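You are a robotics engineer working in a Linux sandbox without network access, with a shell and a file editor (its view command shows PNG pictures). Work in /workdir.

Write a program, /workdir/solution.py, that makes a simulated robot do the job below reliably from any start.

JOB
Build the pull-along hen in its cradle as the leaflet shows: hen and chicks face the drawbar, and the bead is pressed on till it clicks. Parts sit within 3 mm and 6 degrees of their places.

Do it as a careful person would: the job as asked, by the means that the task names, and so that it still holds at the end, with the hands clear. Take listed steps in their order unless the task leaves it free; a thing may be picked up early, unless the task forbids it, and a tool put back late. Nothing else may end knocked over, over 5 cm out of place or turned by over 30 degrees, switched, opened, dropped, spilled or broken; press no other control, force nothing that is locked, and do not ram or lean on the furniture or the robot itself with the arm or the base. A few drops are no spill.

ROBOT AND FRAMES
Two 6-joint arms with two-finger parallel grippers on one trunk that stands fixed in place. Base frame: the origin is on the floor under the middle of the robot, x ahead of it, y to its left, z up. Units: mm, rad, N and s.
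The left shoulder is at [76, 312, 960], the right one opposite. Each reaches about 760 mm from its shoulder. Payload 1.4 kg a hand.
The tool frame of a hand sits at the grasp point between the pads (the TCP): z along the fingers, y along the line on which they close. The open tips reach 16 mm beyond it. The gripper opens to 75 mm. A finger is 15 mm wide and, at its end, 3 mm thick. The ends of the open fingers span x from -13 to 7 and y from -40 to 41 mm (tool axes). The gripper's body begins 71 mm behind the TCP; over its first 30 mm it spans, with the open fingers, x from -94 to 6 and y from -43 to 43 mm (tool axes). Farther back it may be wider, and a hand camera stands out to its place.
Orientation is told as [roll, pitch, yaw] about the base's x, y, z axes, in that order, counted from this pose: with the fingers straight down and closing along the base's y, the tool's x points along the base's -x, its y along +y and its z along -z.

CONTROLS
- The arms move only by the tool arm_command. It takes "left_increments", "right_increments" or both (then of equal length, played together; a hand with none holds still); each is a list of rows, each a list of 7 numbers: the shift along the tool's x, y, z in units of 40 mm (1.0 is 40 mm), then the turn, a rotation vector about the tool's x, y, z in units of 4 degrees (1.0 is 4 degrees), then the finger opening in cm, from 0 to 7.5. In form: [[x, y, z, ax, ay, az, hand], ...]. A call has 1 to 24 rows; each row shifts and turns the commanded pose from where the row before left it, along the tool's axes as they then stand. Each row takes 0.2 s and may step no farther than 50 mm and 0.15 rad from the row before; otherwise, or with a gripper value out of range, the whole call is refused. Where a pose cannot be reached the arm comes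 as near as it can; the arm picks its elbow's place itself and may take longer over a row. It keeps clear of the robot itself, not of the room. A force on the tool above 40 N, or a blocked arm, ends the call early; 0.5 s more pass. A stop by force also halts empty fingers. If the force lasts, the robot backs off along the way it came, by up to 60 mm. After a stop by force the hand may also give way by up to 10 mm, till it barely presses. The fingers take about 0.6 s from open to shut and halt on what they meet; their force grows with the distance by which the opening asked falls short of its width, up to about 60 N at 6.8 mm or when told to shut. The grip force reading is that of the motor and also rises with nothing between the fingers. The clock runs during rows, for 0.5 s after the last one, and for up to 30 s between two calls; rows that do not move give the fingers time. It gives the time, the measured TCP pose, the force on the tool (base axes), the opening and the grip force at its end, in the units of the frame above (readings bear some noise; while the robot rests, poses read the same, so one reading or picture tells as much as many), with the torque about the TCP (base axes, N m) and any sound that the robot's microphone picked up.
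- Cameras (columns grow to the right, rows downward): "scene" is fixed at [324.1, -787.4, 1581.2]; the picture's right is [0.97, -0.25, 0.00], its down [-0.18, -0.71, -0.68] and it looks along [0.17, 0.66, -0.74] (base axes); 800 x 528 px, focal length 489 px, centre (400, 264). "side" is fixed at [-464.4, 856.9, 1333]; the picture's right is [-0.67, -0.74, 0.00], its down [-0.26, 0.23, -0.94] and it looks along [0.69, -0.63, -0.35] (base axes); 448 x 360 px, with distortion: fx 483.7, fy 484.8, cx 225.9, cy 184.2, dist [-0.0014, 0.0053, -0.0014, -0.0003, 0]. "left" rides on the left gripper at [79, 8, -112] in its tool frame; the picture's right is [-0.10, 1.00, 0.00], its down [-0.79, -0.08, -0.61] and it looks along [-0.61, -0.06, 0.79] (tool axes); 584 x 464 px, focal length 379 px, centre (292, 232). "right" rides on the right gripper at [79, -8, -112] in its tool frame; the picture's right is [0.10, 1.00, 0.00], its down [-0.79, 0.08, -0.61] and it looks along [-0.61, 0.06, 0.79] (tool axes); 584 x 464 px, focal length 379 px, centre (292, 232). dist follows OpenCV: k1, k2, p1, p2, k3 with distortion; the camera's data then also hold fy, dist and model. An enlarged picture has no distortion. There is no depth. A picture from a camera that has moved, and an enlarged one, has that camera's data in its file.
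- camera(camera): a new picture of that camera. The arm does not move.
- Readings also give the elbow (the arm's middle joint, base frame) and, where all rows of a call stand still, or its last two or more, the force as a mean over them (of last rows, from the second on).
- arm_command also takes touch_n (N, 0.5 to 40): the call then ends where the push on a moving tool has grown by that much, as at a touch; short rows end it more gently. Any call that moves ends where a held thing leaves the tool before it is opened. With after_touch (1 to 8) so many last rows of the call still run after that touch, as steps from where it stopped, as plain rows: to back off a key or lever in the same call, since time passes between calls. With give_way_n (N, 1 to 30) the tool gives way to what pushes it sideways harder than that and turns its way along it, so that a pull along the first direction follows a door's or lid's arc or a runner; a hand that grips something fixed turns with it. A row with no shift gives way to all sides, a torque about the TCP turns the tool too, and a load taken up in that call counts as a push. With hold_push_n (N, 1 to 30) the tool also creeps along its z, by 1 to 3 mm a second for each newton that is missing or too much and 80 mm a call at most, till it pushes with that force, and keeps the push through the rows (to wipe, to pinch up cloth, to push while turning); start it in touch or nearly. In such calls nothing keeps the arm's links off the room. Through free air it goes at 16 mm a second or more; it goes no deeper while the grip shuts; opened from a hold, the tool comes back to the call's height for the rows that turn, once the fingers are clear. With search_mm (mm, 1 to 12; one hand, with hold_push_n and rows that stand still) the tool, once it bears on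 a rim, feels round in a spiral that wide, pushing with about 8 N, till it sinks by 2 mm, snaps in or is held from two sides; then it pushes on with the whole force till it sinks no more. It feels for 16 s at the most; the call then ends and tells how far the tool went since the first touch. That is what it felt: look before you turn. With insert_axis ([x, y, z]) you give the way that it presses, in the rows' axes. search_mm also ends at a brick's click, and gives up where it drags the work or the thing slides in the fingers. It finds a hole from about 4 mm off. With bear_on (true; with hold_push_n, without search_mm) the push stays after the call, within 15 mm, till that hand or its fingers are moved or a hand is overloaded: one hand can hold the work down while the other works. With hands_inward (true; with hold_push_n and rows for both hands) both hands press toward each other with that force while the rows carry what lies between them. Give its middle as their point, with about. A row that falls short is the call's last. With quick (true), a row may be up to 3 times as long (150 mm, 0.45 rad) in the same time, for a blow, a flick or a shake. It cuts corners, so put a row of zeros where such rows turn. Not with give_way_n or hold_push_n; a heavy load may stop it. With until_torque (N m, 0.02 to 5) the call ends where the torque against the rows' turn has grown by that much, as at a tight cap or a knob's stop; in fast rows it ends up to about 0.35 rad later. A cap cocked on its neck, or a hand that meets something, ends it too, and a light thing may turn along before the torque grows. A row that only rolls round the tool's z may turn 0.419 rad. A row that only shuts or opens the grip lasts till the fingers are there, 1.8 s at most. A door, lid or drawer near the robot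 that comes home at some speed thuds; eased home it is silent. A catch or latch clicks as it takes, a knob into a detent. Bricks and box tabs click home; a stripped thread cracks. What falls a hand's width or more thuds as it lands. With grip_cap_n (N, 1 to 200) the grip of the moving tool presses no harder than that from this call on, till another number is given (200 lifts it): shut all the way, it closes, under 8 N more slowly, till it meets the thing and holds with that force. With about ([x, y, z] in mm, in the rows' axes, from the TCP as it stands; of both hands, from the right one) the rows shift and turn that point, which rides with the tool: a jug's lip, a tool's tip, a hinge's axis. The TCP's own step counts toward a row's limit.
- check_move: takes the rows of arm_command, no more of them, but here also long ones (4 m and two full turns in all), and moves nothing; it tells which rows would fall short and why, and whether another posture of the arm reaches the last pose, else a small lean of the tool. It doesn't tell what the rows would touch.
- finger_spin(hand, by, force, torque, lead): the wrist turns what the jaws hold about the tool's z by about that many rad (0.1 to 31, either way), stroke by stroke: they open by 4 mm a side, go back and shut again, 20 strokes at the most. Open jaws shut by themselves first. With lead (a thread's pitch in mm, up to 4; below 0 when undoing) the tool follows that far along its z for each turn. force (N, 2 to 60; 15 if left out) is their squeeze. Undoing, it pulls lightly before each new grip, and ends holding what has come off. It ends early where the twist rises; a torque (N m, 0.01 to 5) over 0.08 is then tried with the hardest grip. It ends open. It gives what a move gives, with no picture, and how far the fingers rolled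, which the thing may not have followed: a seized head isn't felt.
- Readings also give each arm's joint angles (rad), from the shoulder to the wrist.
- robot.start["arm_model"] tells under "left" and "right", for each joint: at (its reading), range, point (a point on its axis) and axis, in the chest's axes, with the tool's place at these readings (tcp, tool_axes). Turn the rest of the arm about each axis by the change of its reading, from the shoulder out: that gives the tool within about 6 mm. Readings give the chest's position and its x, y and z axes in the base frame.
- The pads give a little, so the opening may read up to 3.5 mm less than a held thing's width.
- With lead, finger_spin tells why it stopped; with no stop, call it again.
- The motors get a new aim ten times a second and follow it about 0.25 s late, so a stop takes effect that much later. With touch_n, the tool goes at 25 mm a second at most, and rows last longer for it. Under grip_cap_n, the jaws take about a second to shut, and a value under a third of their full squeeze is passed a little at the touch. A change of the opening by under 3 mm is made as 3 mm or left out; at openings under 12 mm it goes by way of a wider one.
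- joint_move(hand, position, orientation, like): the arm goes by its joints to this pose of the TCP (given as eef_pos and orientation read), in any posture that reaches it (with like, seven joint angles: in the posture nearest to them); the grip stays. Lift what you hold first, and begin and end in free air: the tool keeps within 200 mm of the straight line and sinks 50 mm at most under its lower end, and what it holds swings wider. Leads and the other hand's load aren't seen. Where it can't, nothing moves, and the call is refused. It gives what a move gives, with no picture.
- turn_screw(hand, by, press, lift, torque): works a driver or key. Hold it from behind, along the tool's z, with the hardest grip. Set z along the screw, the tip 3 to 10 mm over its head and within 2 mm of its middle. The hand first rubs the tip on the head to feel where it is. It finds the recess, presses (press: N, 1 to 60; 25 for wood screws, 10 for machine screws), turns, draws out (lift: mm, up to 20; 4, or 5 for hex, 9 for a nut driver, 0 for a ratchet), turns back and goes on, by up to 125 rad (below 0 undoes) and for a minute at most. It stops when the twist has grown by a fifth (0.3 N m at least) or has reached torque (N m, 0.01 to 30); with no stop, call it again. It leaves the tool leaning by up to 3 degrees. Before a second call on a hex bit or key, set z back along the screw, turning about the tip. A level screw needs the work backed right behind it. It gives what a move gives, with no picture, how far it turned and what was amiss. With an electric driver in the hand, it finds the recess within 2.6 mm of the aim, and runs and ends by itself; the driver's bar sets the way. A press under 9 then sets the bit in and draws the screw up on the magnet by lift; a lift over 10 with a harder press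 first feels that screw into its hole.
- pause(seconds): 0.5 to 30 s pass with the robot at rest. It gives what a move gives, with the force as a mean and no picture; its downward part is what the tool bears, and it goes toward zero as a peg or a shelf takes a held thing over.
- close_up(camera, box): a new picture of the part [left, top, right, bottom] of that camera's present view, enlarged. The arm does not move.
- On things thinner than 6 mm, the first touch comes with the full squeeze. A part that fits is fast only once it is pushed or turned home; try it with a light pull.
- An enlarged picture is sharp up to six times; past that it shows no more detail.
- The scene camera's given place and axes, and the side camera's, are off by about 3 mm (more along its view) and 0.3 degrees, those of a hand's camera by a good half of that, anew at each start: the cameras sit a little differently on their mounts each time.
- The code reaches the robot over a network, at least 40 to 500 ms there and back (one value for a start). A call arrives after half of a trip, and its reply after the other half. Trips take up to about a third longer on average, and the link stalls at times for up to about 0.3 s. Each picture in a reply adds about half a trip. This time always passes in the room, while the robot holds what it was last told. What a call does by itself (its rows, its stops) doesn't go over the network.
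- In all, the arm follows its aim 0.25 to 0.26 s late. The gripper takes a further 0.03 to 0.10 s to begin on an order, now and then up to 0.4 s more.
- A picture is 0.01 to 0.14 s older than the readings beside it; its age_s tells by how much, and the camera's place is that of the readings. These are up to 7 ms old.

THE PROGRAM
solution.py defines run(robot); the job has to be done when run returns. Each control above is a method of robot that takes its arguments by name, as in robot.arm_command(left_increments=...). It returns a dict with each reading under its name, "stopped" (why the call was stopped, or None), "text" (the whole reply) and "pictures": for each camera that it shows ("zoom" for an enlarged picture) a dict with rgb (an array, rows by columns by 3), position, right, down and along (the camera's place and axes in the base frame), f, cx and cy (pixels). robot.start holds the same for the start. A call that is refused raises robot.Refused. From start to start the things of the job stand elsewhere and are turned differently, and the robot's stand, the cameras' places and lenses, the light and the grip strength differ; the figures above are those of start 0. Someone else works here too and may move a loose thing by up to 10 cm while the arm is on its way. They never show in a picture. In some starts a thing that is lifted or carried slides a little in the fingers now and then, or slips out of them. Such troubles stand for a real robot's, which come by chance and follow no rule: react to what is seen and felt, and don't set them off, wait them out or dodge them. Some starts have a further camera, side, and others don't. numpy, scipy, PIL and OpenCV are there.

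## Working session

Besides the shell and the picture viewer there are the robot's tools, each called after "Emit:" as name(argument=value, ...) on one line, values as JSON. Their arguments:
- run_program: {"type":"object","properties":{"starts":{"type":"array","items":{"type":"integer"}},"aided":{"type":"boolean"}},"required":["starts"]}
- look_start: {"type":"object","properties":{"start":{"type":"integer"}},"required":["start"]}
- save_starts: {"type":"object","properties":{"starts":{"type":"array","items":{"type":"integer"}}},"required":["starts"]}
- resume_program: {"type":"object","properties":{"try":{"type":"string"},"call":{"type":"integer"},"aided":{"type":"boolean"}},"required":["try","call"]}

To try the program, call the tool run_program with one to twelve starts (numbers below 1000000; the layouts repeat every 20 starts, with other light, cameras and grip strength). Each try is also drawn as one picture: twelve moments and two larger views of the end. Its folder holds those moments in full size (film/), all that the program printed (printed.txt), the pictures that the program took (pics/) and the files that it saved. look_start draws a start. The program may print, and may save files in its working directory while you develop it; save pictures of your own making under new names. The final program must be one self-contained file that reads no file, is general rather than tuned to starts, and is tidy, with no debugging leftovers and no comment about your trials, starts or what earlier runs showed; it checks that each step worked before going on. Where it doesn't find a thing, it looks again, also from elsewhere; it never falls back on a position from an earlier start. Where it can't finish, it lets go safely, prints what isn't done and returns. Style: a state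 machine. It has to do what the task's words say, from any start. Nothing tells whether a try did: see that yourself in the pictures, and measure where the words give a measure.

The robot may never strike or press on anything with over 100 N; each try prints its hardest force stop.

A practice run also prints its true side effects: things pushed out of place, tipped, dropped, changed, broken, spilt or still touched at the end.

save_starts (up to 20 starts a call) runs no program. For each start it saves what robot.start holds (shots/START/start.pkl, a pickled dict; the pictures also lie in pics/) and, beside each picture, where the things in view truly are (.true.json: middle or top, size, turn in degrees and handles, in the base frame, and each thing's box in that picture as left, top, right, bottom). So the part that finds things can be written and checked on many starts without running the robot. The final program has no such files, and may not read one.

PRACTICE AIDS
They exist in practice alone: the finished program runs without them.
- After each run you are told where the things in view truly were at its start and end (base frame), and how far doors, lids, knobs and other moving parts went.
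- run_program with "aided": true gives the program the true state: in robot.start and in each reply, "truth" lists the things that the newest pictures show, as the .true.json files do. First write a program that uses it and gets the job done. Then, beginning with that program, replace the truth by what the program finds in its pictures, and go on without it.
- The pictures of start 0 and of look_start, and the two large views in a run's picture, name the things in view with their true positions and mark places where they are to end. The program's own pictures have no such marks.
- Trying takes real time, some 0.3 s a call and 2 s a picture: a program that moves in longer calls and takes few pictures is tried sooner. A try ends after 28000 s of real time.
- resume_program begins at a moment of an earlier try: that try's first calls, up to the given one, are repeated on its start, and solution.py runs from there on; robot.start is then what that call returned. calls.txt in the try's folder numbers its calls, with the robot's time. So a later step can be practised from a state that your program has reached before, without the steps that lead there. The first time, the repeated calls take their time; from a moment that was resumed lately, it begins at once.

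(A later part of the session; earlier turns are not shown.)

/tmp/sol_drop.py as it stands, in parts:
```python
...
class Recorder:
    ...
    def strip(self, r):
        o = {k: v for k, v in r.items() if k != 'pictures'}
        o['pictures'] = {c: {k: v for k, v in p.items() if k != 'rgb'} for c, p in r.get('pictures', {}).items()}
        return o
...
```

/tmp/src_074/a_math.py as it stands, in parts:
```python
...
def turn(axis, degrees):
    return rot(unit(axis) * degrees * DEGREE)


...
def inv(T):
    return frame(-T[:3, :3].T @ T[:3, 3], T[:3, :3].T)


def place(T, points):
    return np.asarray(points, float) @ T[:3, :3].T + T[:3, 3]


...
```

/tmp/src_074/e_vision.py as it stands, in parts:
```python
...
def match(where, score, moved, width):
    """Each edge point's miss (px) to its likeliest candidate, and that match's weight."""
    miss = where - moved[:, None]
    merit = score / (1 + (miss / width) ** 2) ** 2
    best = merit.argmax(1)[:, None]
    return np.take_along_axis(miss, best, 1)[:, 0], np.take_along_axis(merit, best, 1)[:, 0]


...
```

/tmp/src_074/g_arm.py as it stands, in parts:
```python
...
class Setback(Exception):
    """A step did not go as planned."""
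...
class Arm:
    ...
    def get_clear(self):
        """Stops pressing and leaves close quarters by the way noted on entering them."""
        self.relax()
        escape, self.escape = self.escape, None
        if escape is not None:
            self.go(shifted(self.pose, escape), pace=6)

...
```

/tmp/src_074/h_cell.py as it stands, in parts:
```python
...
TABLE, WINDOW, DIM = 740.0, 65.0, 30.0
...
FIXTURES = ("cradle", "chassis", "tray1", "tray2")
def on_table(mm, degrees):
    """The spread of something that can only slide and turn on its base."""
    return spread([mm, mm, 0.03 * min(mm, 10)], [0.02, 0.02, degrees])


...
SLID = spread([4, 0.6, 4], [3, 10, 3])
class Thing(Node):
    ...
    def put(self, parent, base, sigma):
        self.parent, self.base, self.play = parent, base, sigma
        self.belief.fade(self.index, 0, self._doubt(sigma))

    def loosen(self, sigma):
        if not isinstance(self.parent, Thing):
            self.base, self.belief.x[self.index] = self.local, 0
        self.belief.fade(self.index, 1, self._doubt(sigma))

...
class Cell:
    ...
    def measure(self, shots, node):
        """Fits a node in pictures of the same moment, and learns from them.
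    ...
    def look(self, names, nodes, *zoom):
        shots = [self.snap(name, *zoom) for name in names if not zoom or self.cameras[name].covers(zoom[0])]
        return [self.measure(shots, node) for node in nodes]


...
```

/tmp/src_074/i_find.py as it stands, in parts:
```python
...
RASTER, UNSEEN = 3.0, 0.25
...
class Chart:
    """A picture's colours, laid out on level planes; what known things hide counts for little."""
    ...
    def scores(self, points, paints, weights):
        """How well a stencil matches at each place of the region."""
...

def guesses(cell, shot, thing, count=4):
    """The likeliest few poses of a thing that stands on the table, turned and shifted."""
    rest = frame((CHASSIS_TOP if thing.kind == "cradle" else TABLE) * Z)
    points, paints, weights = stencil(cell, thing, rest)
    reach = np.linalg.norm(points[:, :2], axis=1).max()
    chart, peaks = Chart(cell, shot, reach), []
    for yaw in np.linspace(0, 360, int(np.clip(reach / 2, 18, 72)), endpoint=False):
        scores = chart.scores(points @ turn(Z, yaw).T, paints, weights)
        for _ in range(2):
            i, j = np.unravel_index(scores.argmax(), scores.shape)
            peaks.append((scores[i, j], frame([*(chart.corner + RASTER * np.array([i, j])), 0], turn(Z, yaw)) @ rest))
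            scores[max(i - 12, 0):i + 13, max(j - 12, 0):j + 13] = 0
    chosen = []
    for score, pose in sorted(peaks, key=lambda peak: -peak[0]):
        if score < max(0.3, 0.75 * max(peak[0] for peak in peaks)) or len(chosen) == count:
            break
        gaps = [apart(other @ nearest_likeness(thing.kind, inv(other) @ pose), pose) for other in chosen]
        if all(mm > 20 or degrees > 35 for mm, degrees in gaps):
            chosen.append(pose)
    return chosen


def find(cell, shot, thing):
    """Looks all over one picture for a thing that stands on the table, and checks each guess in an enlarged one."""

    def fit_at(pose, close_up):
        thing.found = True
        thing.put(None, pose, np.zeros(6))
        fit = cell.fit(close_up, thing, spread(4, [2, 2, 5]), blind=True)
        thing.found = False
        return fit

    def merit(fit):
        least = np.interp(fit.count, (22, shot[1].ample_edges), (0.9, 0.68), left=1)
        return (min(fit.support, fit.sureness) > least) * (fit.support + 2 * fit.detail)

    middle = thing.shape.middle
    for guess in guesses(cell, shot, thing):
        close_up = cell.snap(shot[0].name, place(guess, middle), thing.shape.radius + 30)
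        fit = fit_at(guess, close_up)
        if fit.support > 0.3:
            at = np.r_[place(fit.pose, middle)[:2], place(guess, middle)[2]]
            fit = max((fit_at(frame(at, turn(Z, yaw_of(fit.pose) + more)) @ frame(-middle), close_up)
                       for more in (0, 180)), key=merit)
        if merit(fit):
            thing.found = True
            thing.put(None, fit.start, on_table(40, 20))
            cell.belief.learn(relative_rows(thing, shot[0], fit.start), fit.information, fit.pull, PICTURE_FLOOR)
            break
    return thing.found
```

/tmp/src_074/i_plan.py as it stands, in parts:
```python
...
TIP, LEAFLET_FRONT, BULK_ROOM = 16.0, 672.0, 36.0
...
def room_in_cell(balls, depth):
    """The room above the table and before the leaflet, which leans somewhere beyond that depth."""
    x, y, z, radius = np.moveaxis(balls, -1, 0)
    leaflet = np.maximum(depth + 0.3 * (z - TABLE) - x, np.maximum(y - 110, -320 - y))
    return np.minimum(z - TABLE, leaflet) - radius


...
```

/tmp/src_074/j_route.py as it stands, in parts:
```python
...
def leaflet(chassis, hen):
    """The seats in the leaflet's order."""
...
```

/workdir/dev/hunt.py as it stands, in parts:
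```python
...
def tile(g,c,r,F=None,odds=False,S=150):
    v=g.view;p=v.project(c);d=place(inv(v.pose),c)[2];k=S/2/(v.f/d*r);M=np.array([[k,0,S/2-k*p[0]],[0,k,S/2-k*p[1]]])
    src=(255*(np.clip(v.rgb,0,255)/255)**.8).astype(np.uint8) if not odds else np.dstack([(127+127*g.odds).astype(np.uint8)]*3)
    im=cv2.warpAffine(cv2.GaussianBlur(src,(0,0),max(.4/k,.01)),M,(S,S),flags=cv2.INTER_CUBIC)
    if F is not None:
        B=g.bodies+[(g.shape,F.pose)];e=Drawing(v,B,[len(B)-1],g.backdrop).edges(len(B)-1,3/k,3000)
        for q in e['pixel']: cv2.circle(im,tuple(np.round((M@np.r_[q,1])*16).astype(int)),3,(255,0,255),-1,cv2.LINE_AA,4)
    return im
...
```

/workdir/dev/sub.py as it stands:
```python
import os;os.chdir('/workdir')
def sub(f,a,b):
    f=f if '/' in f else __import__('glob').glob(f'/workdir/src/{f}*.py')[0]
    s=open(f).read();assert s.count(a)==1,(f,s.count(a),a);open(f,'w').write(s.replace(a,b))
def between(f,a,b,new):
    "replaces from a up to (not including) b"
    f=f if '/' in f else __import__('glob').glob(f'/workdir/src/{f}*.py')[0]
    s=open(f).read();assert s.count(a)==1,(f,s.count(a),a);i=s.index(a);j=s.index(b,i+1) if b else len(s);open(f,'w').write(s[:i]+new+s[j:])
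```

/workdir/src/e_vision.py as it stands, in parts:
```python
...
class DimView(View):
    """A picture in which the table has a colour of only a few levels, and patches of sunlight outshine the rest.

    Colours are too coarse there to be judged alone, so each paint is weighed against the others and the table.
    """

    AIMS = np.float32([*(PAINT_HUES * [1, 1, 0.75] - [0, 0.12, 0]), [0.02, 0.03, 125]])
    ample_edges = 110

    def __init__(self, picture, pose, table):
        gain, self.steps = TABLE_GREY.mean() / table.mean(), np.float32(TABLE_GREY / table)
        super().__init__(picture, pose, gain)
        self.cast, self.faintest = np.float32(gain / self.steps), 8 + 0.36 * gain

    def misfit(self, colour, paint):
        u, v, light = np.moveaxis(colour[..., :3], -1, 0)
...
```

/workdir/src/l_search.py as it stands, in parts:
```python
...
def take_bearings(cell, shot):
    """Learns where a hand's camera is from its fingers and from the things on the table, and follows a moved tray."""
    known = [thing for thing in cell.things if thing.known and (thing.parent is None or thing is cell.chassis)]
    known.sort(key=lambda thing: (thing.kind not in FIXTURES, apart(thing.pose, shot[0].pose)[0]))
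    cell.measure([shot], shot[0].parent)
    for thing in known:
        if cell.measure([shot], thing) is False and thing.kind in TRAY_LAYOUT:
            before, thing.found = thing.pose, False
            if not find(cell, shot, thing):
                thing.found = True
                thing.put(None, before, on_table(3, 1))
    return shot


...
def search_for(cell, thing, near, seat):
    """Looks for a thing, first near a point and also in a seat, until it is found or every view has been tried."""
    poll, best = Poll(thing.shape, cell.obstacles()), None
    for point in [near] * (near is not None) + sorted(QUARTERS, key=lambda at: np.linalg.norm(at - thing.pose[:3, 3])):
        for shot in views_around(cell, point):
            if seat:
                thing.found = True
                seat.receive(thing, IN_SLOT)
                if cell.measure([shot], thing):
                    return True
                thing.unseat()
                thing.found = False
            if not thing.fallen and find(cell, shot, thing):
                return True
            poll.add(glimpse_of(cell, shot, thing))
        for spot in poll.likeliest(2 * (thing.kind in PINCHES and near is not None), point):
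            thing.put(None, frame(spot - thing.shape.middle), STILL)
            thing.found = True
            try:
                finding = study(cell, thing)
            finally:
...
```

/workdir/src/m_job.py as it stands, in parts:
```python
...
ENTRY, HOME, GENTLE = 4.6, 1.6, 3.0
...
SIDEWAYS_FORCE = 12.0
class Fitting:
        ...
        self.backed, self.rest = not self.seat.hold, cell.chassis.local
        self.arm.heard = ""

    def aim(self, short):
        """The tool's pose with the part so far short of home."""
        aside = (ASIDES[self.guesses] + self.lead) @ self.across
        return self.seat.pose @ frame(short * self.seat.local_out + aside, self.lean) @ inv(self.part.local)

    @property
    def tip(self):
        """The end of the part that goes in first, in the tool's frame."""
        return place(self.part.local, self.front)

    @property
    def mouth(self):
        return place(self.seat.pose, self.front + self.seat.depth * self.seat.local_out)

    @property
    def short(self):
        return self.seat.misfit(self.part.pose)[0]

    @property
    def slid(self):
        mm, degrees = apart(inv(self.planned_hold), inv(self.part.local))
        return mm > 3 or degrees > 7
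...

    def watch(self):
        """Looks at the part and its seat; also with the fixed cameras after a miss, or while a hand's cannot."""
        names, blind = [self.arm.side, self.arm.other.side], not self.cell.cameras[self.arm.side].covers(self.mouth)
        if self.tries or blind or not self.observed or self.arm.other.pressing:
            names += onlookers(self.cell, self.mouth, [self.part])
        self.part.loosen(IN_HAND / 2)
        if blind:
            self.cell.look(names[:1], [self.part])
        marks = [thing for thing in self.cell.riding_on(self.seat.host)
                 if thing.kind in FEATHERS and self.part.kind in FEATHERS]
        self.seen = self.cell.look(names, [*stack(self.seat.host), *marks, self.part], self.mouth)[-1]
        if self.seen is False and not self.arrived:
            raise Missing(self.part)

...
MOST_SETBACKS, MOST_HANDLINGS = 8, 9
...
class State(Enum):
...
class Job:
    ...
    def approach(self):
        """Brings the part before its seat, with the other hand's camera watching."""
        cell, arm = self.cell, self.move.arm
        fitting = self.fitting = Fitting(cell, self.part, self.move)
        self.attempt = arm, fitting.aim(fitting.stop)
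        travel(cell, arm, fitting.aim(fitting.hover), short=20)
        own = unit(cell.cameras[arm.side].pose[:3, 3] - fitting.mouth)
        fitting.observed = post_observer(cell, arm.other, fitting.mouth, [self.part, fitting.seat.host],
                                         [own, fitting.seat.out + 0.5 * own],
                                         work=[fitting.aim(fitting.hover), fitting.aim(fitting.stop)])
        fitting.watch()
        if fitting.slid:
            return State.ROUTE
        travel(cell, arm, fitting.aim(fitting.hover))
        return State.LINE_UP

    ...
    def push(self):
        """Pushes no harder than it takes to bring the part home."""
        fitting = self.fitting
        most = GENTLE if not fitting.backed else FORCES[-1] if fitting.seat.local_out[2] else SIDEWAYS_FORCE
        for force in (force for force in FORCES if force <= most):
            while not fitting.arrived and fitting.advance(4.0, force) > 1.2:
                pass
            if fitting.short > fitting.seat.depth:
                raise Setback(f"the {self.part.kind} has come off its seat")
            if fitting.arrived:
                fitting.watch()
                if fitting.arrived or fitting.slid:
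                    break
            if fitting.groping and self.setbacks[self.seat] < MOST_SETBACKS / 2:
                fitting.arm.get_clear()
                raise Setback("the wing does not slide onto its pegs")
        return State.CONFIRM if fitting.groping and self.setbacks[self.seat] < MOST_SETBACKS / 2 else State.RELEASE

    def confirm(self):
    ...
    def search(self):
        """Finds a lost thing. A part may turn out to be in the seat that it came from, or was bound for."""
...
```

```bash
cd /workdir/dev; python3 - <<'EOF'
from sub import *
sub('src/i_find.py','''def guesses(cell, shot, thing, count=4):
''','''def vacant(cell, chart):
    """Which places of a chart are clear of the fixtures and the leaflet."""
    spots = chart.corner + RASTER * np.indices(chart.size).reshape(2, -1).T
    balls = np.c_[spots, np.tile([TABLE + 2, 1], (len(spots), 1))]
    free = room_in_cell(balls, LEAFLET_FRONT) > 0
    for fixture in (thing for thing in cell.things if thing.kind in FIXTURES and thing.known):
        local, outline = place(inv(fixture.pose), balls[:, :3])[:, :2], fixture.shape.points[:, :2]
        free &= np.any((local < outline.min(0) - 8) | (local > outline.max(0) + 8), 1)
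    return free.reshape(chart.size)


def guesses(cell, shot, thing, count=4):
''')
sub('src/i_find.py','''    chart, peaks = Chart(cell, shot, reach), []
''','''    chart, peaks = Chart(cell, shot, reach), []
    allowed = thing.kind in FIXTURES or vacant(cell, chart)
''')
sub('src/i_find.py','scores = chart.scores(points @ turn(Z, yaw).T, paints, weights)','scores = allowed * chart.scores(points @ turn(Z, yaw).T, paints, weights)')
sub('src/i_find.py','''    middle = thing.shape.middle
    for guess''','''    middle, before = thing.shape.middle, thing.pose
    for guess''')
sub('src/i_find.py','''            break
    return thing.found
''','''            return True
    thing.put(None, before, on_table(3, 1))
    return False
''')
sub('l_','''            before, thing.found = thing.pose, False
            if not find(cell, shot, thing):
                thing.found = True
                thing.put(None, before, on_table(3, 1))
''','''            thing.found = False
            find(cell, shot, thing)
            thing.found = True
''')
sub('e_','ample_edges = 110','ample_edges = 60')
EOF
cd ..; sed -n 108,130p src/j_route.py; dev/v 074_start171 2840 3010 "pin|tray1" | cut -c1-150 | head -60
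```

```text
             + [("chick", (-219.3, y, 21.9), 15.6) for y in (65, -3, -71.1)],
}
CHASSIS_TOP, IN_SLOT = 796.7, spread(0.5, 1.5)


def unpack(cell):
    """Enters the kit's things in the cell, not yet found, and gives the leaflet's seats."""
    cradle = cell.add("cradle", None, frame(CHASSIS_TOP * Z), STILL)
    cell.chassis = cell.add("chassis", cradle, frame(), spread([0.7, 0.7, 0.05], [0.02, 0.02, 0.15]))
    for name, layout in TRAY_LAYOUT.items():
        tray = cell.add(name, None, frame(TABLE * Z), STILL)
        for kind, at, depth in layout:
            Seat("tray", kind, tray, at, Z, depth).receive(cell.add(kind, tray, frame(), IN_SLOT), IN_SLOT)
    for kind in ("bar", "bead"):
        cell.add(kind, None, frame(TABLE * Z), STILL)
    for thing in cell.things:
        thing.found = thing.handled = thing.parent is not None
    return leaflet(cell.chassis, next(thing for thing in cell.things if thing.kind == "hen"))


# ---------------------------------------------------------------- choosing routes

RELAY_COST, HANDOVER_COST, UNHELD_COST, FAIR_COST = 6.0, 5.0, 6.0, 13.0
= check 2869 p232
 #233 left pin exp 22 cnt 20 sup 0.87 sure 0.87 det 0.63 d [0.3 0.4 -0.1 -1.1 0.8 0] sd [0.5 0.5 0.5] 
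 judge front right linchpin left right GOOD [0.2 0.3 -0.1 -1.1 0.9 0]
= choose 2877 p233
 -> front left linchpin left cost 2.1 grip w 13.0 dir [0.4 0 -0.9]
= reach 2877 p233
 #234 left tray1 exp 159 cnt 108 sup 0.82 sure 0.82 det 0.79 d [0.8 0.1 0.6 0 0 0] sd [0.2 0.1 0.3] 
 #234 left pin exp 29 cnt 13 sup 0.46 sure 0.46 det 0.47 d [0 0 0 -0.2 -0.2 0] sd [0.6 0.5 0.6] 
 #234 left pin exp 29 cnt 13 sup 0.65 sure 0.65 det 0.47 d [-2.5 1.9 -1.9 3.2 -7.4 0] sd [2.1 1.2 2.6] 
REACH: the pin is not where it was
= recover 2885 p234
= search 2885 p234
 #235 left tray1 exp 150 cnt 144 sup 0.97 sure 0.97 det 0.97 d [0.5 -0.3 -0.6 -0.1 0 0.4] sd [0.2 0.1 0.5] 
 #236 right tray1 exp 141 cnt 125 sup 0.89 sure 0.89 det 0.88 d [1.9 0.5 2.2 0 -0.3 0] sd [0.3 0.3 0.3] 
 #238 left tray1 exp 104 cnt 74 sup 0.83 sure 0.83 det 0.83 d [0.2 0.3 0.1 0 0 0] sd [0.4 0.2 0.5] 
 #239 right tray1 exp 143 cnt 124 sup 0.86 sure 0.86 det 0.88 d [1.4 -1.0 0.1 0 0 0] sd [0.4 0.4 0.2] 
TRUE STUDY pin [502. 216. 763.] pic 242 -> [514. 214. 744.] up [-0.3 -0.9 0.1] sure 0.8 rival 0.3 cpu 7
= choose 2969 p242
 -> front left linchpin left cost 21.5 grip w 13.0 dir [0.2 0.3 -0.8]
= reach 2969 p242
= grasp 2981 p243
GRASP: the left hand has met something
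= recover 2998 p244
= choose 3000 p244
= slide 3000 p244
SLIDE: the pin lies out of reach
= recover 3000 p244
= choose 3000 p244
 -> front left linchpin left cost 23.1 grip w 13.0 dir [0 0.2 -0.9]
= reach 3000 p244
= grasp 3007 p245
GRASP: the pin is not held as planned
```

```bash
cd /workdir/dev; python3 - <<'EOF'
from sub import *
sub('l_','''                if cell.measure([shot], thing):
                    return True
''','''                if cell.look([shot[0].name], [thing], seat.middle, max(WINDOW, thing.shape.radius + 15))[0]:
                    return True
''')
EOF
cd ..; dev/v 074_start33 2290 2552 " hen " | cut -c1-130 | head -50; echo; grep -n "^== .*\[left wing\]" runs/074_start66/log.txt | head -20 | cut -c1-70 | tr '\n' ';'; grep "judge.*wing" runs/074_start66/log.txt | cut -c1-120
```

```text
= release 2299 p181
= check 2302 p181
 judge bead left right GOOD [0.2 -0.2 -0.2 -0.6 1.5 -0.8]
= choose 2323 p183
 -> hen right cost 2.3 grip w 49.1 dir [0.8 0 -0.5]
= reach 2323 p183
 #184 right hen exp 107 cnt 83 sup 0.75 sure 0.75 det 0.74 d [0 -0.1 0.1 -0.1 0.2 0.1] sd [0.8 0.4 0.3] 
= grasp 2341 p184
 #185 right hen exp 179 cnt 156 sup 0.81 sure 0.81 det 0.81 d [0.1 0.2 0 0 0 0.3] sd [0.5 0.2 0.1] 
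 #186 right hen exp 230 cnt 158 sup 0.76 sure 0.76 det 0.81 d [0.9 1.1 -0.8 0.5 -1.4 -1.5] sd [0.7 0.2 0.1] 
 in hand [-0.7 -0.6 0.1 -1.3 0.7 -1.6] gap 48.3 width 49.1
= route 2378 p186
 -> hen right cost 0.8 put hen [0 0 0 0 0 0]
= approach 2378 p186
 #187 right hen exp 229 cnt 88 sup 0.40 sure 0.40 det 0.38 d [0.6 -2.2 0.7 -0.6 -0.1 0.1] sd [1.0 0.3 0.1] 
 #187 right hen exp 229 cnt 104 sup 0.72 sure 0.72 det 0.72 d [-14.2 -16.4 -12.3 -4.5 4.7 -4.1] sd [1.4 0.3 0.1] 
 #188 left hen exp 121 cnt 93 sup 0.76 sure 0.76 det 0.55 d [-5.7 0.4 -0.4 0 2.2 0] sd [0.2 1.6 0.3] 
 watch [-24.5 -2.3 28.4 0.3 2.5 0] hold [-5.1 0 -0.1 0 2.2 -0.1] ch [0.3 0 0]
= line_up 2405 p188
 #189 right hen exp 222 cnt 77 sup 0.35 sure 0.35 det 0.32 d [0.3 -1.5 0.5 -0.3 -0.1 0] sd [1.0 0.3 0.1] 
 #189 right hen exp 222 cnt 104 sup 0.74 sure 0.74 det 0.73 d [-27.5 -13.4 -10.7 -3.5 11.5 -4.5] sd [1.4 0.3 0.1] 
 #190 left hen exp 98 cnt 41 sup 0.41 sure 0.41 det 0.29 d [-3.1 0.1 0 0 0.9 -0.9] sd [0.1 1.5 0.3] 
 #190 left hen exp 98 cnt 45 sup 0.49 sure 0.49 det 0.41 d [25.9 -0.1 5.6 -1.0 -7.2 1.6] sd [0.2 1.8 0.3] 
 watch [4.2 0.3 24.5 0 -1.0 -0.1] hold [-5.0 0 -0.1 0 2.2 -0.1] ch [0.3 0 0]
LINE_UP: the hen is not where it was
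= recover 2435 p190
= examine 2437 p190
TRUE STUDY hen held [550. -24. 873.] pic 194 -> [535. -35. 863.] up [-0.2 0 0.9] sure 0.5 rival -0.6 moved [-27.5 -13.6 -8.1 -3.3 
 #195 left hen exp 226 cnt 217 sup 0.96 sure 0.96 det 0.90 d [-1.1 -0.8 2.1 -0.3 0 0] sd [0.2 0.8 0.2] 
= route 2477 p195
 -> hen right cost 1.9 put hen [0 0 0 0 0 0]
= approach 2477 p195
 #196 right hen exp 143 cnt 53 sup 0.38 sure 0.38 det 0.42 d [-3.2 0.3 -1.2 0.3 1.3 -0.4] sd [1.1 0.5 0.1] 
 #196 right hen exp 143 cnt 101 sup 0.65 sure 0.65 det 0.67 d [18.4 3.3 -2.5 1.1 -8.3 2.4] sd [1.1 0.4 0.1] 
 #197 left hen exp 144 cnt 67 sup 0.43 sure 0.43 det 0.41 d [-9.4 0.6 -0.1 0.1 4.0 -0.6] sd [0.2 1.5 0.2] 
 #197 left hen exp 144 cnt 52 sup 0.46 sure 0.46 det 0.41 d [-5.9 0.6 -0.1 0.3 1.5 6.2] sd [0.2 2.0 0.3] 
 watch [-37.4 -15.6 19.7 -2.7 8.9 -2.6] hold [0 0 0 0 0 0] ch [0.3 -0.2 0]
APPROACH: the hen is not where it was
= recover 2500 p197
= examine 2502 p197
TRUE STUDY hen held [518. -38. 868.] pic 200 -> [525. -34. 868.] up [0 0 1.] sure 0.2 rival 0.1 moved [14.2 3.7 2.7 -0.4 -7.2 1.7]
= route 2521 p200
 -> hen right cost 4.5 put hen [0 0 0 0 0 0]
= approach 2521 p200
 #201 right hen exp 143 cnt 45 sup 0.34 sure 0.34 det 0.36 d [-5.7 2.0 -0.8 0.8 2.3 -0.7] sd [1.4 0.5 0.1] 
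 #201 right hen exp 143 cnt 50 sup 0.36 sure 0.36 det 0.39 d [-2.9 3.5 -1.2 1.3 1.7 -1.7] sd [2.7 0.8 0.1] 
 #202 left hen exp 132 cnt 60 sup 0.42 sure 0.42 det 0.34 d [-7.3 0.7 -1.5 0.3 2.9 -1.1] sd [0.2 1.6 0.2] 
 #202 left hen exp 132 cnt 65 sup 0.57 sure 0.57 det 0.49 d [-6.7 -6.6 6.5 -3.7 -1.1 -0.3] sd [0.4 2.8 0.4] 
 watch [-14.1 1.5 23.7 0.4 3.6 0.6] hold [0 0 0 0 0 0] ch [0.4 -0.3 0]
APPROACH: the hen is not where it was

1491:== reach [left wing] call 3043 pic 359 cpu 352;1494:== grasp [left wing] call 3053 pic 360 cpu 352;1505:== route [left wing] call 3072 pic 362 cpu 353;1507:== reach [left wing] call 3072 pic 362 cpu 355;1510:== grasp [left wing] call 3089 pic 364 cpu 357;1518:== route [left wing] call 3121 pic 368 cpu 357;1520:== approach [left wing] call 3121 pic 368 cpu 357;1537:== line_up [left wing] call 3140 pic 370 cpu 362;1558:== enter [left wing] call 3164 pic 373 cpu 365;1566:== line_up [left wing] call 3175 pic 374 cpu 366;1579:== enter [left wing] call 3189 pic 376 cpu 367;1593:== line_up [left wing] call 3213 pic 378 cpu 368;1608:== enter [left wing] call 3229 pic 380 cpu 370;1622:== line_up [left wing] call 3277 pic 385 cpu 372;1630:== route [left wing] call 3285 pic 386 cpu 373;1632:== approach [left wing] call 3287 pic 386 cpu 373;1653:== route [left wing] call 3301 pic 388 cpu 377;1655:== approach [left wing] call 3301 pic 388 cpu 377;1664:== line_up [left wing] call 3315 pic 390 cpu 379;1679:== enter [left wing] call 3338 pic 393 cpu 380;   judge right wing left right GOOD [ 0.41 -0.15 -0.51  0.72 -0.13 -0.12]
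   judge left wing left right GOOD [-0.91  0.01 -0.57  0.2   0.41 -0.2 ]
   judge right wing left None [ 0.15 -0.11 -0.46  0.37 -0.22 -0.07]
   judge right wing right None [ 0.15 -0.11 -0.46  0.37 -0.22 -0.07]
   judge right wing side GOOD [ 0.07 -0.29 -0.5  -0.24 -0.29 -0.19]
   judge left wing left GONE [-0.94 -0.02 -0.59  0.26  0.23 -0.01]
   judge left wing left right GONE [-0.94 -0.02 -0.6   0.25  0.22 -0.01]
   judge left wing scene GONE [-0.94 -0.02 -0.59  0.25  0.23 -0.01]
   judge left wing right GONE [-0.94 -0.02 -0.59  0.26  0.23 -0.01]
   judge left wing left GONE [-0.94 -0.02 -0.59  0.25  0.22 -0.01]
```

```bash
cd /workdir; dev/v 074_start66 3338 3560 " wing " | cut -c1-130 | head -50; grep -n "SAID" runs/074_start66/log.txt; echo; dev/v 074_start174 770 830 " wing " | cut -c1-130 | head -60
```

```text
= enter 3338 p393
 advance F 2.0 -> [-7.0 -1.0 1.2 0.1 1.0 0.2] read [-2.7 2.8 2.5]
 #394 left wing exp 69 cnt 58 sup 0.88 sure 0.88 det 0.77 d [-0.1 0 0 0 0 0] sd [0.4 0.2 0.1] 
 watch [-4.3 -0.7 0.3 -0.3 2.2 -0.8] hold [0 0 0 0 0.3 0.4] ch [1.1 0 -0.6]
= push 3347 p394
 advance F 1.5 -> [0.4 -0.1 1.6 0 0.6 0.7] read [-3.5 2.9 3.]
 #395 left wing exp 59 cnt 50 sup 0.85 sure 0.85 det 0.79 d [-0.1 0.1 0 0.1 -0.1 0] sd [0.4 0.2 0.1] 
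 watch [-0.1 -0.7 0 0 -0.9 -0.2] hold [0 0.1 0 0.1 0.1 0.4] ch [0.4 0 -0.4]
= release 3354 p395
= check 3356 p395
 #396 left wing exp 81 cnt 82 sup 0.92 sure 0.92 det 0.89 d [-1.0 0 -0.5 0.2 0.3 -0.1] sd [0.5 0.2 0.1] 
 judge left wing left right GOOD [-0.9 0 -0.5 0.2 0.4 -0.2]
= choose 3364 p396
 -> blue feather right cost 5.4 grip w 14.2 dir [0 0 -1.]
= reach 3364 p396
= grasp 3373 p397
 in hand [-9. 219.8 63.8 -126.4 -127.5 0.4] gap 13.3 width 14.2
= drag 3385 p398
= choose 3404 p399
 -> blue feather right cost 3.6 grip w 20.6 dir [0.7 0.3 -0.5]
= reach 3404 p399
= grasp 3413 p400
 in hand [-0.1 0 0 0.2 -1.7 0.6] gap 19.8 width 20.6
= route 3432 p402
 -> blue feather right cost 0.6 put blue feather [0 0 0 0 0 0]
= approach 3432 p402
 watch [-31.3 -13.3 24.7 -1.7 -5.3 -2.1] hold [0.3 -0.3 -0.3 -1.1 -1.3 -2.1] ch [0.8 0.8 3.9]
= line_up 3449 p404
 watch [0 0 18.9 0.1 -0.1 -0.5] hold [0 -0.3 -0.2 -1.0 -1.4 -2.6] ch [0.2 0.8 3.9]
= enter 3461 p406
 advance F 0 -> [2.6 -0.1 10.3 0.4 1.5 0.4] read [-0.5 0.6 1.9]
 watch [0.4 -0.2 10.6 0.5 0.3 0.2] hold [-0.2 -0.5 0.1 -0.9 -0.9 -2.6] ch [1.1 0.3 2.7]
= push 3475 p408
 advance F 1.5 -> [-0.2 -1.8 3.4 0 1.7 0.5] read [2.9 1.1 -1.2]
 advance F 1.5 -> [1.5 -0.9 0.3 -0.2 0.7 0.3] read [4.4 1.8 0.3]
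 watch [0 0.5 -1.2 -1.1 -1.1 -0.4] hold [-0.2 -0.2 0 -0.5 -1.2 -2.9] ch [1.3 -0.8 1.2]
= release 3489 p410
= check 3504 p412
 judge blue feather left right GOOD [0.4 0.5 -0.6 3.0 0.4 -0.1]
= choose 3516 p414
 -> orange feather right cost 19.7 grip w 20.9 dir [0.6 0.2 -0.7]
= reach 3516 p414
= grasp 3525 p415
 in hand [-0.2 -0.1 0.5 -0.3 0.1 0.8] gap 19.5 width 20.9
= route 3545 p417
 -> orange feather left cost 18.1 grip w 17.4 dir [0.7 -0.2 0.6] MEET
= reach 3545 p417
1012:    SAID heard: snap

= route 772 p250
 -> left wing left cost 3.4 put left wing [0 0 0 0 0 0]
= approach 772 p250
 #251 left wing exp 56 cnt 49 sup 0.96 sure 0.96 det 0.94 d [0 -0.3 0 0 0.2 0.1] sd [0.1 0.5 0.1] 
 #252 right wing exp 75 cnt 72 sup 0.95 sure 0.95 det 0.93 d [-0.5 -0.5 0 0 -0.1 0.1] sd [0 0.2 0.4] 
 watch [-28.3 -12.5 -4.0 2.7 3.0 2.6] hold [-0.1 -0.7 -0.1 0 0 0.2] ch [-0.2 0.8 0]
= line_up 779 p252
 #253 left wing exp 56 cnt 57 sup 0.98 sure 0.98 det 0.94 d [0.1 0 0 -0.1 0.1 0] sd [0.1 0.4 0.1] 
 #254 right wing exp 67 cnt 66 sup 0.92 sure 0.92 det 0.91 d [-0.1 -0.2 0 0 0 0] sd [0 0.2 0.3] 
 watch [-20.3 -0.5 -1.1 0 0.1 0] hold [-0.1 -0.9 -0.2 -0.2 0.1 0.2] ch [-0.1 0.9 0]
 bear right 26.0 miss [-0.7 -1.7 -0.6] z 795.7 dir [0 0 -0.9]
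 #255 left wing exp 58 cnt 57 sup 1.00 sure 1.00 det 0.95 d [0.1 0 0 0 0 0] sd [0.1 0.4 0.1] 
 #256 scene wing exp 16 cnt 7 sup 0.39 sure 0.39 det 0.42 d [0 -0.3 -0.1 0 0 0] sd [0.2 0.3 0.3] 
 #255 left wing exp 58 cnt 59 sup 1.00 sure 1.00 det 0.94 d [0.1 0.2 0 0 0.1 0] sd [0.1 0.6 0.2] 
 #256 scene wing exp 18 cnt 12 sup 0.86 sure 0.86 det 0.56 d [-0.2 -1.6 -0.7 -0.2 0 0] sd [0.2 0.3 0.3] 
 #255 left wing exp 58 cnt 59 sup 1.00 sure 1.00 det 0.94 d [0.1 0.2 0 0 0.1 0] sd [0.1 0.6 0.2] 
 watch [-20.5 -0.2 -0.9 0 0.2 0.1] hold [0 -0.7 -0.1 -0.1 0.2 0.2] ch [0.2 0.6 0]
= enter 790 p256
 advance F 2.0 -> [-8.8 0.3 1.0 -0.2 -0.6 0] read [-6.6 4. 4.3]
 #257 left wing exp 70 cnt 73 sup 0.97 sure 0.97 det 0.96 d [0 0.2 0.1 0 0 0] sd [0.1 0.5 0.1] 
 watch [-12.1 0 0.1 0.2 -4.3 0.1] hold [0 -0.5 0 -0.1 0.2 0.1] ch [0.4 0.6 0]
= push 794 p257
 advance F 1.5 -> [-9.1 0.4 2.1 -0.4 0.8 -0.5] read [-8.6 4.4 -0.1]
 advance F 1.5 -> [-9.1 -1.1 1.3 -0.3 0.6 -1.3] read [-14.9 10.9 7.5]
 advance F 3 -> [-9.1 -1.8 1.5 -0.6 0.3 -1.7] read [-13.1 10.2 6.8]
 advance F 5 -> [-8.2 -1.9 3.0 -0.6 0.1 -1.6] read [-13.5 7.8 4.4]
 advance F 8 -> [-6.4 -1.0 3.2 -0.6 -0.1 -1.3] read [-14.9 9.8 4.]
 advance F 8 -> [-5.7 -0.8 3.4 -0.5 -0.2 -1.3] read [-19.3 9.5 6.2]
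 advance F 12 -> [-4.6 -1.3 3.7 -0.6 -0.8 -1.5] read [-24. 11.4 8.9]
= release 801 p257
= check 804 p257
= squeeze 804 p257
= check 816 p258
 #259 left wing exp 20 cnt 10 sup 0.33 sure 0.32 det 0.27 d [-1.1 0 0 0 -0.1 0] sd [0.5 0.6 0.4] 
 #259 left wing exp 20 cnt 13 sup 0.52 sure 0.43 det 0.39 d [-1.7 1.1 -2.3 1.4 2.0 -1.6] sd [1.0 2.0 1.] 
 #259 left wing exp 20 cnt 13 sup 0.52 sure 0.43 det 0.39 d [-1.7 1.1 -2.3 1.4 2.0 -1.6] sd [1.0 2.0 1.] 
 judge left wing left right GONE [0 0 0 0 0 0]
 #261 side wing exp 47 cnt 22 sup 0.41 sure 0.41 det 0.25 d [-3.7 0 0 0 0 -0.1] sd [0.4 0.9 0.5] 
 #261 side wing exp 47 cnt 12 sup 0.28 sure 0.28 det 0.15 d [-5.8 3.3 3.1 0.1 -2.4 0.2] sd [1.4 3.2 1.6] 
 judge left wing side GONE [0 0 0 0 0 0]
 #262 right wing exp 52 cnt 19 sup 0.30 sure 0.13 det 0.16 d [-5.7 0 0 0 -0.3 0.6] sd [0.3 0.3 0.5] 
 #262 right wing exp 52 cnt 49 sup 0.57 sure 0.31 det 0.33 d [-9.4 1.6 1.0 2.6 -3.8 -2.1] sd [0.3 1.0 2.8] 
 judge left wing right GONE [0 0 0 0 0 0]
 #263 left wing exp 77 cnt 22 sup 0.79 sure 0.79 det 0.38 d [7.8 0.1 0 -0.1 -0.4 1.2] sd [0.1 0.6 0.4] 
 #263 left wing exp 77 cnt 44 sup 0.56 sure 0.45 det 0.37 d [-13.5 0.5 -4.0 4.5 1.1 0.4] sd [0.1 2.3 0.7] 
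 judge left wing left GONE [0 0 0 0 0 0]
CHECK: the wing is not where it was
= recover 826 p263
= search 826 p263
 #264 right wing exp 17 cnt 0 sup 0.00 sure 0.00 det 0.00 d [0 0 0 0 0 0] sd [0.6 0.7 0.7] 
 #264 right wing exp 17 cnt 25 sup 0.68 sure 0.36 det 0.40 d [-9.5 -0.6 0.5 0.9 -11.6 1.2] sd [0.8 1.4 3.3] 
 #265 left wing exp 47 cnt 1 sup 0.02 sure 0.02 det 0.02 d [0 0 0 0 0 0] sd [0.5 0.6 0.6] 
 #265 left wing exp 47 cnt 3 sup 0.06 sure 0.06 det 0.03 d [-2.1 -0.4 -1.7 -0.5 -2.3 0.6] sd [2.0 2.4 2.3] 
TRUE STUDY wing [594. -32. 759.] pic 271 -> [590. -43. 760.] up [-0.7 0.5 -0.2] sure 0 rival 7.1 cpu 8
TRUE STUDY wing [394. -168. 759.] pic 275 -> [388. -171. 745.] up [-1. 0 0] sure 1.5 rival 0.5 cpu 4
```

```bash
cd /workdir && python3 - <<'EOF'
import glob,re,collections
import numpy as np
for r in sorted(glob.glob('runs/06[0-6]_*')+glob.glob('runs/07[14]_*')):
    L=open(r+'/log.txt').read().split('\n== ')
    for i,b in enumerate(L):
        if b.startswith('push'):
            ev=[l.strip() for l in b.split('\n') if l.strip().startswith(('advance','watch','PUSH'))]
            head=b.split('\n')[0]
            if ev and ev[-1].startswith('advance') and 'bead' not in head:
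                A=[np.array(v.split(),float) for v in re.findall(r'advance F [\d.]+ -> \[([^\]]*)\]',b)];ax=0 if ('wheel' in head or 'wing' in head) else 2
                print(r[5:],head[5:35],[round(abs(a[ax])) for a in A],ev[-1].split()[2],' '.join(x.split()[0] for x in L[i+1:i+7]),[l for x in L[i+1:i+6] for l in x.split('\n') if re.match('[A-Z_]+:',l)][:1])
EOF
sed -n 78,100p src/j_route.py
```

```text
063_start46 [teal feather] call 1622 pic 5 [13, 13, 13, 14, 14, 14, 13, 9, 8, 8, 8] 32 release check recover search choose reach ['CHECK: the teal is not where it was']
074_start172 [teal feather] call 1143 pic 3 [14, 15, 15, 16, 15, 16, 15, 10, 9, 8, 5, 3, 1, 1] 32 release check choose reach grasp route []
074_start174 [left wing] call 794 pic 257 c [9, 9, 9, 8, 6, 6, 5] 12 release check squeeze check recover search ['CHECK: the wing is not where it was']
def leaflet(chassis, hen):
    """The seats in the leaflet's order."""
    corners = [(f"{end} {name}", side, y) for end, y in zip(("rear", "front"), AXLES[::-1])
               for name, side in (("right", 1), ("left", -1))]
    return [
        *(Seat(name + " wheel", "wheel", chassis, (41.3 * side, y, AXLE_HEIGHT), side * X, 43.6)
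          for name, side, y in corners),
        *(Seat(name + " linchpin", "pin", chassis, (PIN_HOLE * side, y, -23.7), Z, 21, -side)
          for name, side, y in corners),
        Seat("drawbar", "bar", chassis, (0, POST, 0), Z, 20),
        Seat("bead", "bead", chassis, (0, POST, 10.1), Z, 10),
        Seat("hen", "hen", chassis, (0, HEN_SLOT, 0), Z, 16),
        *(Seat(name + " wing", "wing", hen, (15.6 * side, np.mean(PEGS), PEG_HEIGHT), side * X, 14.3, side)
          for name, side in (("right", 1), ("left", -1))),
        *(Seat(kind + " feather", kind, hen, (0, *FEATHER_SOCKETS[kind]), Z, 14.3)
          for kind in ("blue", "orange", "teal")),
        Seat("comb", "comb", hen, (0, *COMB_SOCKET), Z, 11),
        *(Seat(name + " chick", "chick", chassis, (0, y, 0), Z, 15.6)
          for name, y in zip(("first", "second", "third"), CHICK_SLOTS)),
    ]


# For each tray: the kind of each part, its place, and how deep it stands in the tray.
```

```bash
cd /workdir && python3 - <<'EOF'
import glob,re,collections
C=collections.defaultdict(collections.Counter)
for r in sorted(glob.glob('runs/06[0-6]_*')+glob.glob('runs/07[14]_*')):
    L=open(r+'/log.txt').read().split('\n== ')
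    for i,b in enumerate(L):
        if b.startswith('push'):
            F=re.findall(r'advance F ([\d.]+)',b);k=re.search(r'(\w+)\]',b)[1]
            if F: C[k][float(F[-1])]+=1
            if F and float(F[-1])>=12 and k not in('bead','linchpin'): print(r[5:],b.split('\n')[0][5:35],[ (f,v.split()[0 if k in('wheel','wing') else 2]) for f,v in re.findall(r'(?:advance F ([\d.]+) ->|watch) \[([^\]]*)\]',b)],[l for x in L[i+1:i+4] for l in x.split('\n') if re.match('[A-Z_]+:',l)][:1])
for k in C: print(k,sorted(C[k].items()))
EOF
```

```text
060_start105 [teal feather] call 891 pic 29 [('1.5', '2.53'), ('1.5', '2.26'), ('3', '2.1'), ('5', '1.6'), ('8', '2.57'), ('12', '2.41'), ('17', '2.76'), ('22', '1.38'), ('22', '1.56'), ('27', '-2.75'), ('', '2.22')] []
060_start106 [teal feather] call 976 pic 31 [('1.5', '2.31'), ('1.5', '1.78'), ('3', '1.46'), ('5', '1.15'), ('8', '1.4'), ('12', '1.92'), ('17', '1.21'), ('22', '0.77'), ('27', '-3.06'), ('', '1.81'), ('32', '-3.09'), ('', '1.18')] []
062_start120 [left wing] call 765 pic 239 c [('1.5', '-3.91'), ('1.5', '1.08'), ('', '-0.73'), ('3', '1.1'), ('', '-0.72'), ('5', '2.28'), ('', '-0.77'), ('8', '1.97'), ('', '-0.77'), ('12', '2.27'), ('', '-0.43')] []
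063_start46 [teal feather] call 1622 pic 5 [('1.5', '13.06'), ('3', '13.29'), ('5', '13.32'), ('8', '13.78'), ('12', '13.98'), ('17', '14.21'), ('22', '13.36'), ('27', '9.48'), ('27', '8.11'), ('27', '7.72'), ('32', '7.77')] ['CHECK: the teal is not where it was']
063_start49 [left wing] call 1078 pic 362  [('1.5', '-4.'), ('1.5', '0.22'), ('', '-0.7'), ('3', '0.01'), ('', '-1.15'), ('5', '-0.23'), ('', '-1.3'), ('8', '-0.47'), ('', '-1.2'), ('12', '-0.13'), ('', '-1.05')] []
063_start52 [first chick] call 1008 pic 37 [('1.5', '6.75'), ('1.5', '1.98'), ('1.5', '2.17'), ('3', '2.64'), ('5', '2.83'), ('8', '3.92'), ('12', '0.27'), ('', '3.06'), ('17', '-4.92'), ('', '0.86'), ('22', '-4.07'), ('', '0.34')] []
064_start127 [front right wheel] call 159 p [('1.5', '32.28'), ('1.5', '27.22'), ('1.5', '22.21'), ('1.5', '16.5'), ('1.5', '10.44'), ('1.5', '4.69'), ('1.5', '1.1'), ('1.5', '0.19'), ('', '1.8'), ('3', '-0.23'), ('', '1.15'), ('5', '0.5'), ('', '1.'), ('8', '-0.69'), ('', '0.93'), ('12', '-0.55'), ('', '0.98')] []
064_start131 [teal feather] call 891 pic 28 [('1.5', '4.52'), ('1.5', '1.32'), ('1.5', '1.23'), ('3', '1.71'), ('5', '0.7'), ('8', '1.03'), ('12', '0.94'), ('17', '0.64'), ('', '1.12'), ('22', '0.12'), ('', '0.15')] []
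071_start163 [front right wheel] call 198 p [('1.5', '32.96'), ('1.5', '29.09'), ('1.5', '25.81'), ('1.5', '23.01'), ('1.5', '19.19'), ('1.5', '15.65'), ('1.5', '12.11'), ('1.5', '7.96'), ('1.5', '3.43'), ('1.5', '-0.18'), ('', '1.3'), ('3', '-0.39'), ('', '0.85'), ('5', '-0.08'), ('', '0.85'), ('8', '-0.95'), ('', '0.76'), ('12', '-0.8'), ('', '0.78')] []
074_start172 [teal feather] call 1143 pic 3 [('1.5', '14.49'), ('3', '15.11'), ('5', '15.06'), ('8', '15.61'), ('12', '15.34'), ('17', '15.73'), ('22', '14.74'), ('27', '10.47'), ('27', '9.37'), ('32', '7.57'), ('32', '4.75'), ('32', '2.87'), ('32', '0.94'), ('32', '0.76')] []
074_start174 [left wing] call 794 pic 257 c [('1.5', '-9.17'), ('1.5', '-9.14'), ('3', '-9.13'), ('5', '-8.21'), ('8', '-6.43'), ('8', '-5.76'), ('12', '-4.67')] []
074_start176 [drawbar] call 529 pic 159 cpu [('1.5', '10.22'), ('1.5', '3.82'), ('1.5', '0.7'), ('1.5', '0.77'), ('3', '0.38'), ('', '0.77'), ('5', '0.75'), ('8', '0.85'), ('12', '0.88'), ('17', '0.66'), ('', '0.65')] []
074_start21 [rear right wheel] call 4581 p [('1.5', '35.34'), ('1.5', '34.23'), ('3', '29.34'), ('3', '25.53'), ('3', '24.73'), ('5', '22.92'), ('5', '23.01'), ('8', '21.5'), ('8', '21.06'), ('12', '18.41'), ('12', '13.45'), ('12', '-15.59'), ('', '-11.31')] ['CHECK: the rear right wheel does not sit well']
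074_start66 [first chick] call 4159 pic 49 [('1.5', '5.58'), ('1.5', '4.09'), ('1.5', '3.12'), ('3', '2.8'), ('5', '1.78'), ('8', '2.47'), ('12', '1.6'), ('17', '1.65'), ('22', '-4.68'), ('', '-0.59')] []
wheel [(1.5, 400), (3.0, 57), (5.0, 2), (8.0, 5), (12.0, 3)]
linchpin [(1.5, 6), (3.0, 5), (5.0, 27), (8.0, 84), (12.0, 144), (17.0, 54), (22.0, 19), (27.0, 6), (32.0, 1)]
drawbar [(1.5, 78), (3.0, 2), (5.0, 1), (17.0, 1)]
bead [(1.5, 1), (3.0, 9), (5.0, 15), (8.0, 22), (12.0, 29), (17.0, 4), (22.0, 1), (32.0, 5)]
hen [(1.5, 76), (3.0, 1)]
wing [(1.5, 61), (3.0, 18), (5.0, 3), (12.0, 3)]
feather [(1.5, 209), (3.0, 7), (8.0, 1), (22.0, 1), (27.0, 1), (32.0, 3)]
comb [(1.5, 68), (3.0, 1), (5.0, 1)]
chick [(1.5, 211), (3.0, 13), (22.0, 2)]
```

```bash
cd /workdir/dev && python3 - <<'EOF'
from sub import *
sub('m_','''            if fitting.short > fitting.seat.depth:
                raise Setback(f"the {self.part.kind} has come off its seat")
''','')
sub('m_','''            if fitting.groping and self.setbacks[self.seat] < MOST_SETBACKS / 2:
                fitting.arm.get_clear()
                raise Setback("the wing does not slide onto its pegs")
        return State.CONFIRM if fitting.groping and self.setbacks[self.seat] < MOST_SETBACKS / 2 else State.RELEASE
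''','''            elif fitting.stuck and wary:
                fitting.arm.get_clear()
                self.part.loosen(SLID)
                raise Setback(f"the {self.part.kind} does not slide home")
        return State.CONFIRM if fitting.groping and wary else State.RELEASE
''')
sub('m_','''        fitting = self.fitting
        most = GENTLE''','''        fitting, wary = self.fitting, self.setbacks[self.seat] < MOST_SETBACKS / 2
        most = GENTLE''')
sub('m_','''    def watch(self):
''','''    @property
    def stuck(self):
        """Whether the force so far would have taken it farther, were it truly in its seat."""
        if self.groping or self.force > GENTLE and self.short > self.seat.depth - 1.5:
            return True
        return self.force >= SIDEWAYS_FORCE and self.short > 2 * HOME and self.part.kind not in ("pin", "bead")

    def watch(self):
''')
EOF
cd ..; grep -n "def get_clear" -A22 src/g_arm.py; sed -n '/def route/,/def approach/p' src/m_job.py; sed -n 20,60p src/j_route.py
```

```text
176:    def get_clear(self):
177-        """Stops pressing and leaves close quarters by the way noted on entering them."""
178-        self.relax()
179-        escape, self.escape = self.escape, None
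180-        if escape is not None:
181-            self.go(shifted(self.pose, escape), pace=6)
182-
183-    def spread_to(self, opening):
184-        self.opening = float(np.clip(opening, 0, WIDE_OPEN))
185-        self._send([np.zeros(6)], grip_cap_n=200)
186-
187-    def shut(self, force):
188-        self.opening = 0.0
189-        self._send([np.zeros(6)], grip_cap_n=force)
190-        self._send([np.zeros(6)] * 2)
    def route(self):
        """Chooses the next move by how the part lies in the hand."""
        self.held.holder.other.get_clear()
        self.part, self.move = self.best_move([self.held])
        if self.part is None or self.setbacks[self.seat] >= MOST_SETBACKS:
            self.setbacks[self.seat] += 1
            return State.PUT_DOWN
        return State.APPROACH if self.move.grip is None else State.REACH

    def approach(self):

    @cached_property
    def perch(self):
        """The outer end of the seat, where a part can wait for a better grip or the other hand."""
        short = PERCHES[self.kind]
        perch = Seat(self.name, self.kind, self.host, self.local[:3, 3] + short * self.local_out,
                     self.local_out, self.depth - short, self.hold)
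        perch.shorts, perch.whole = (0,), self
        return perch

    @property
    def pose(self):
        return self.host.pose @ self.local

    @property
    def middle(self):
        return place(self.pose, SHAPES[self.kind].middle)

    @property
    def out(self):
        return self.host.pose[:3, :3] @ self.local_out

    def receive(self, part, play, short=0.0):
        part.put(self.host, shifted(self.local, short * self.local_out), play)
        part.seat, self.part = self, part

    def way_from(self, poses):
        """The shift that takes a part from some pose in this seat to just outside it."""
        short = (poses[..., :3, 3] - self.pose[:3, 3]) @ self.out
        return np.multiply.outer(np.maximum(self.depth - short, 0) + HOVER, self.out)

    def variants(self, leaning):
        """Poses in which a part may be let go here, and their costs."""
        leans = [(np.eye(3), 0.0)]
        if leaning:
            leans += [(turn(side * axis, 2.5), 2.5) for axis in ((Y, Z) if self.kind == "wing" else (X, Y, Z))
                      for side in (1, -1)]
        found = [(shifted(self.pose @ frame(R=lean), self.out * short) @ likeness, 2 * np.sqrt(short) + cost)
                 for short in self.shorts for lean, cost in leans for likeness in likenesses(self.kind)]
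        return map(np.array, zip(*found))
```

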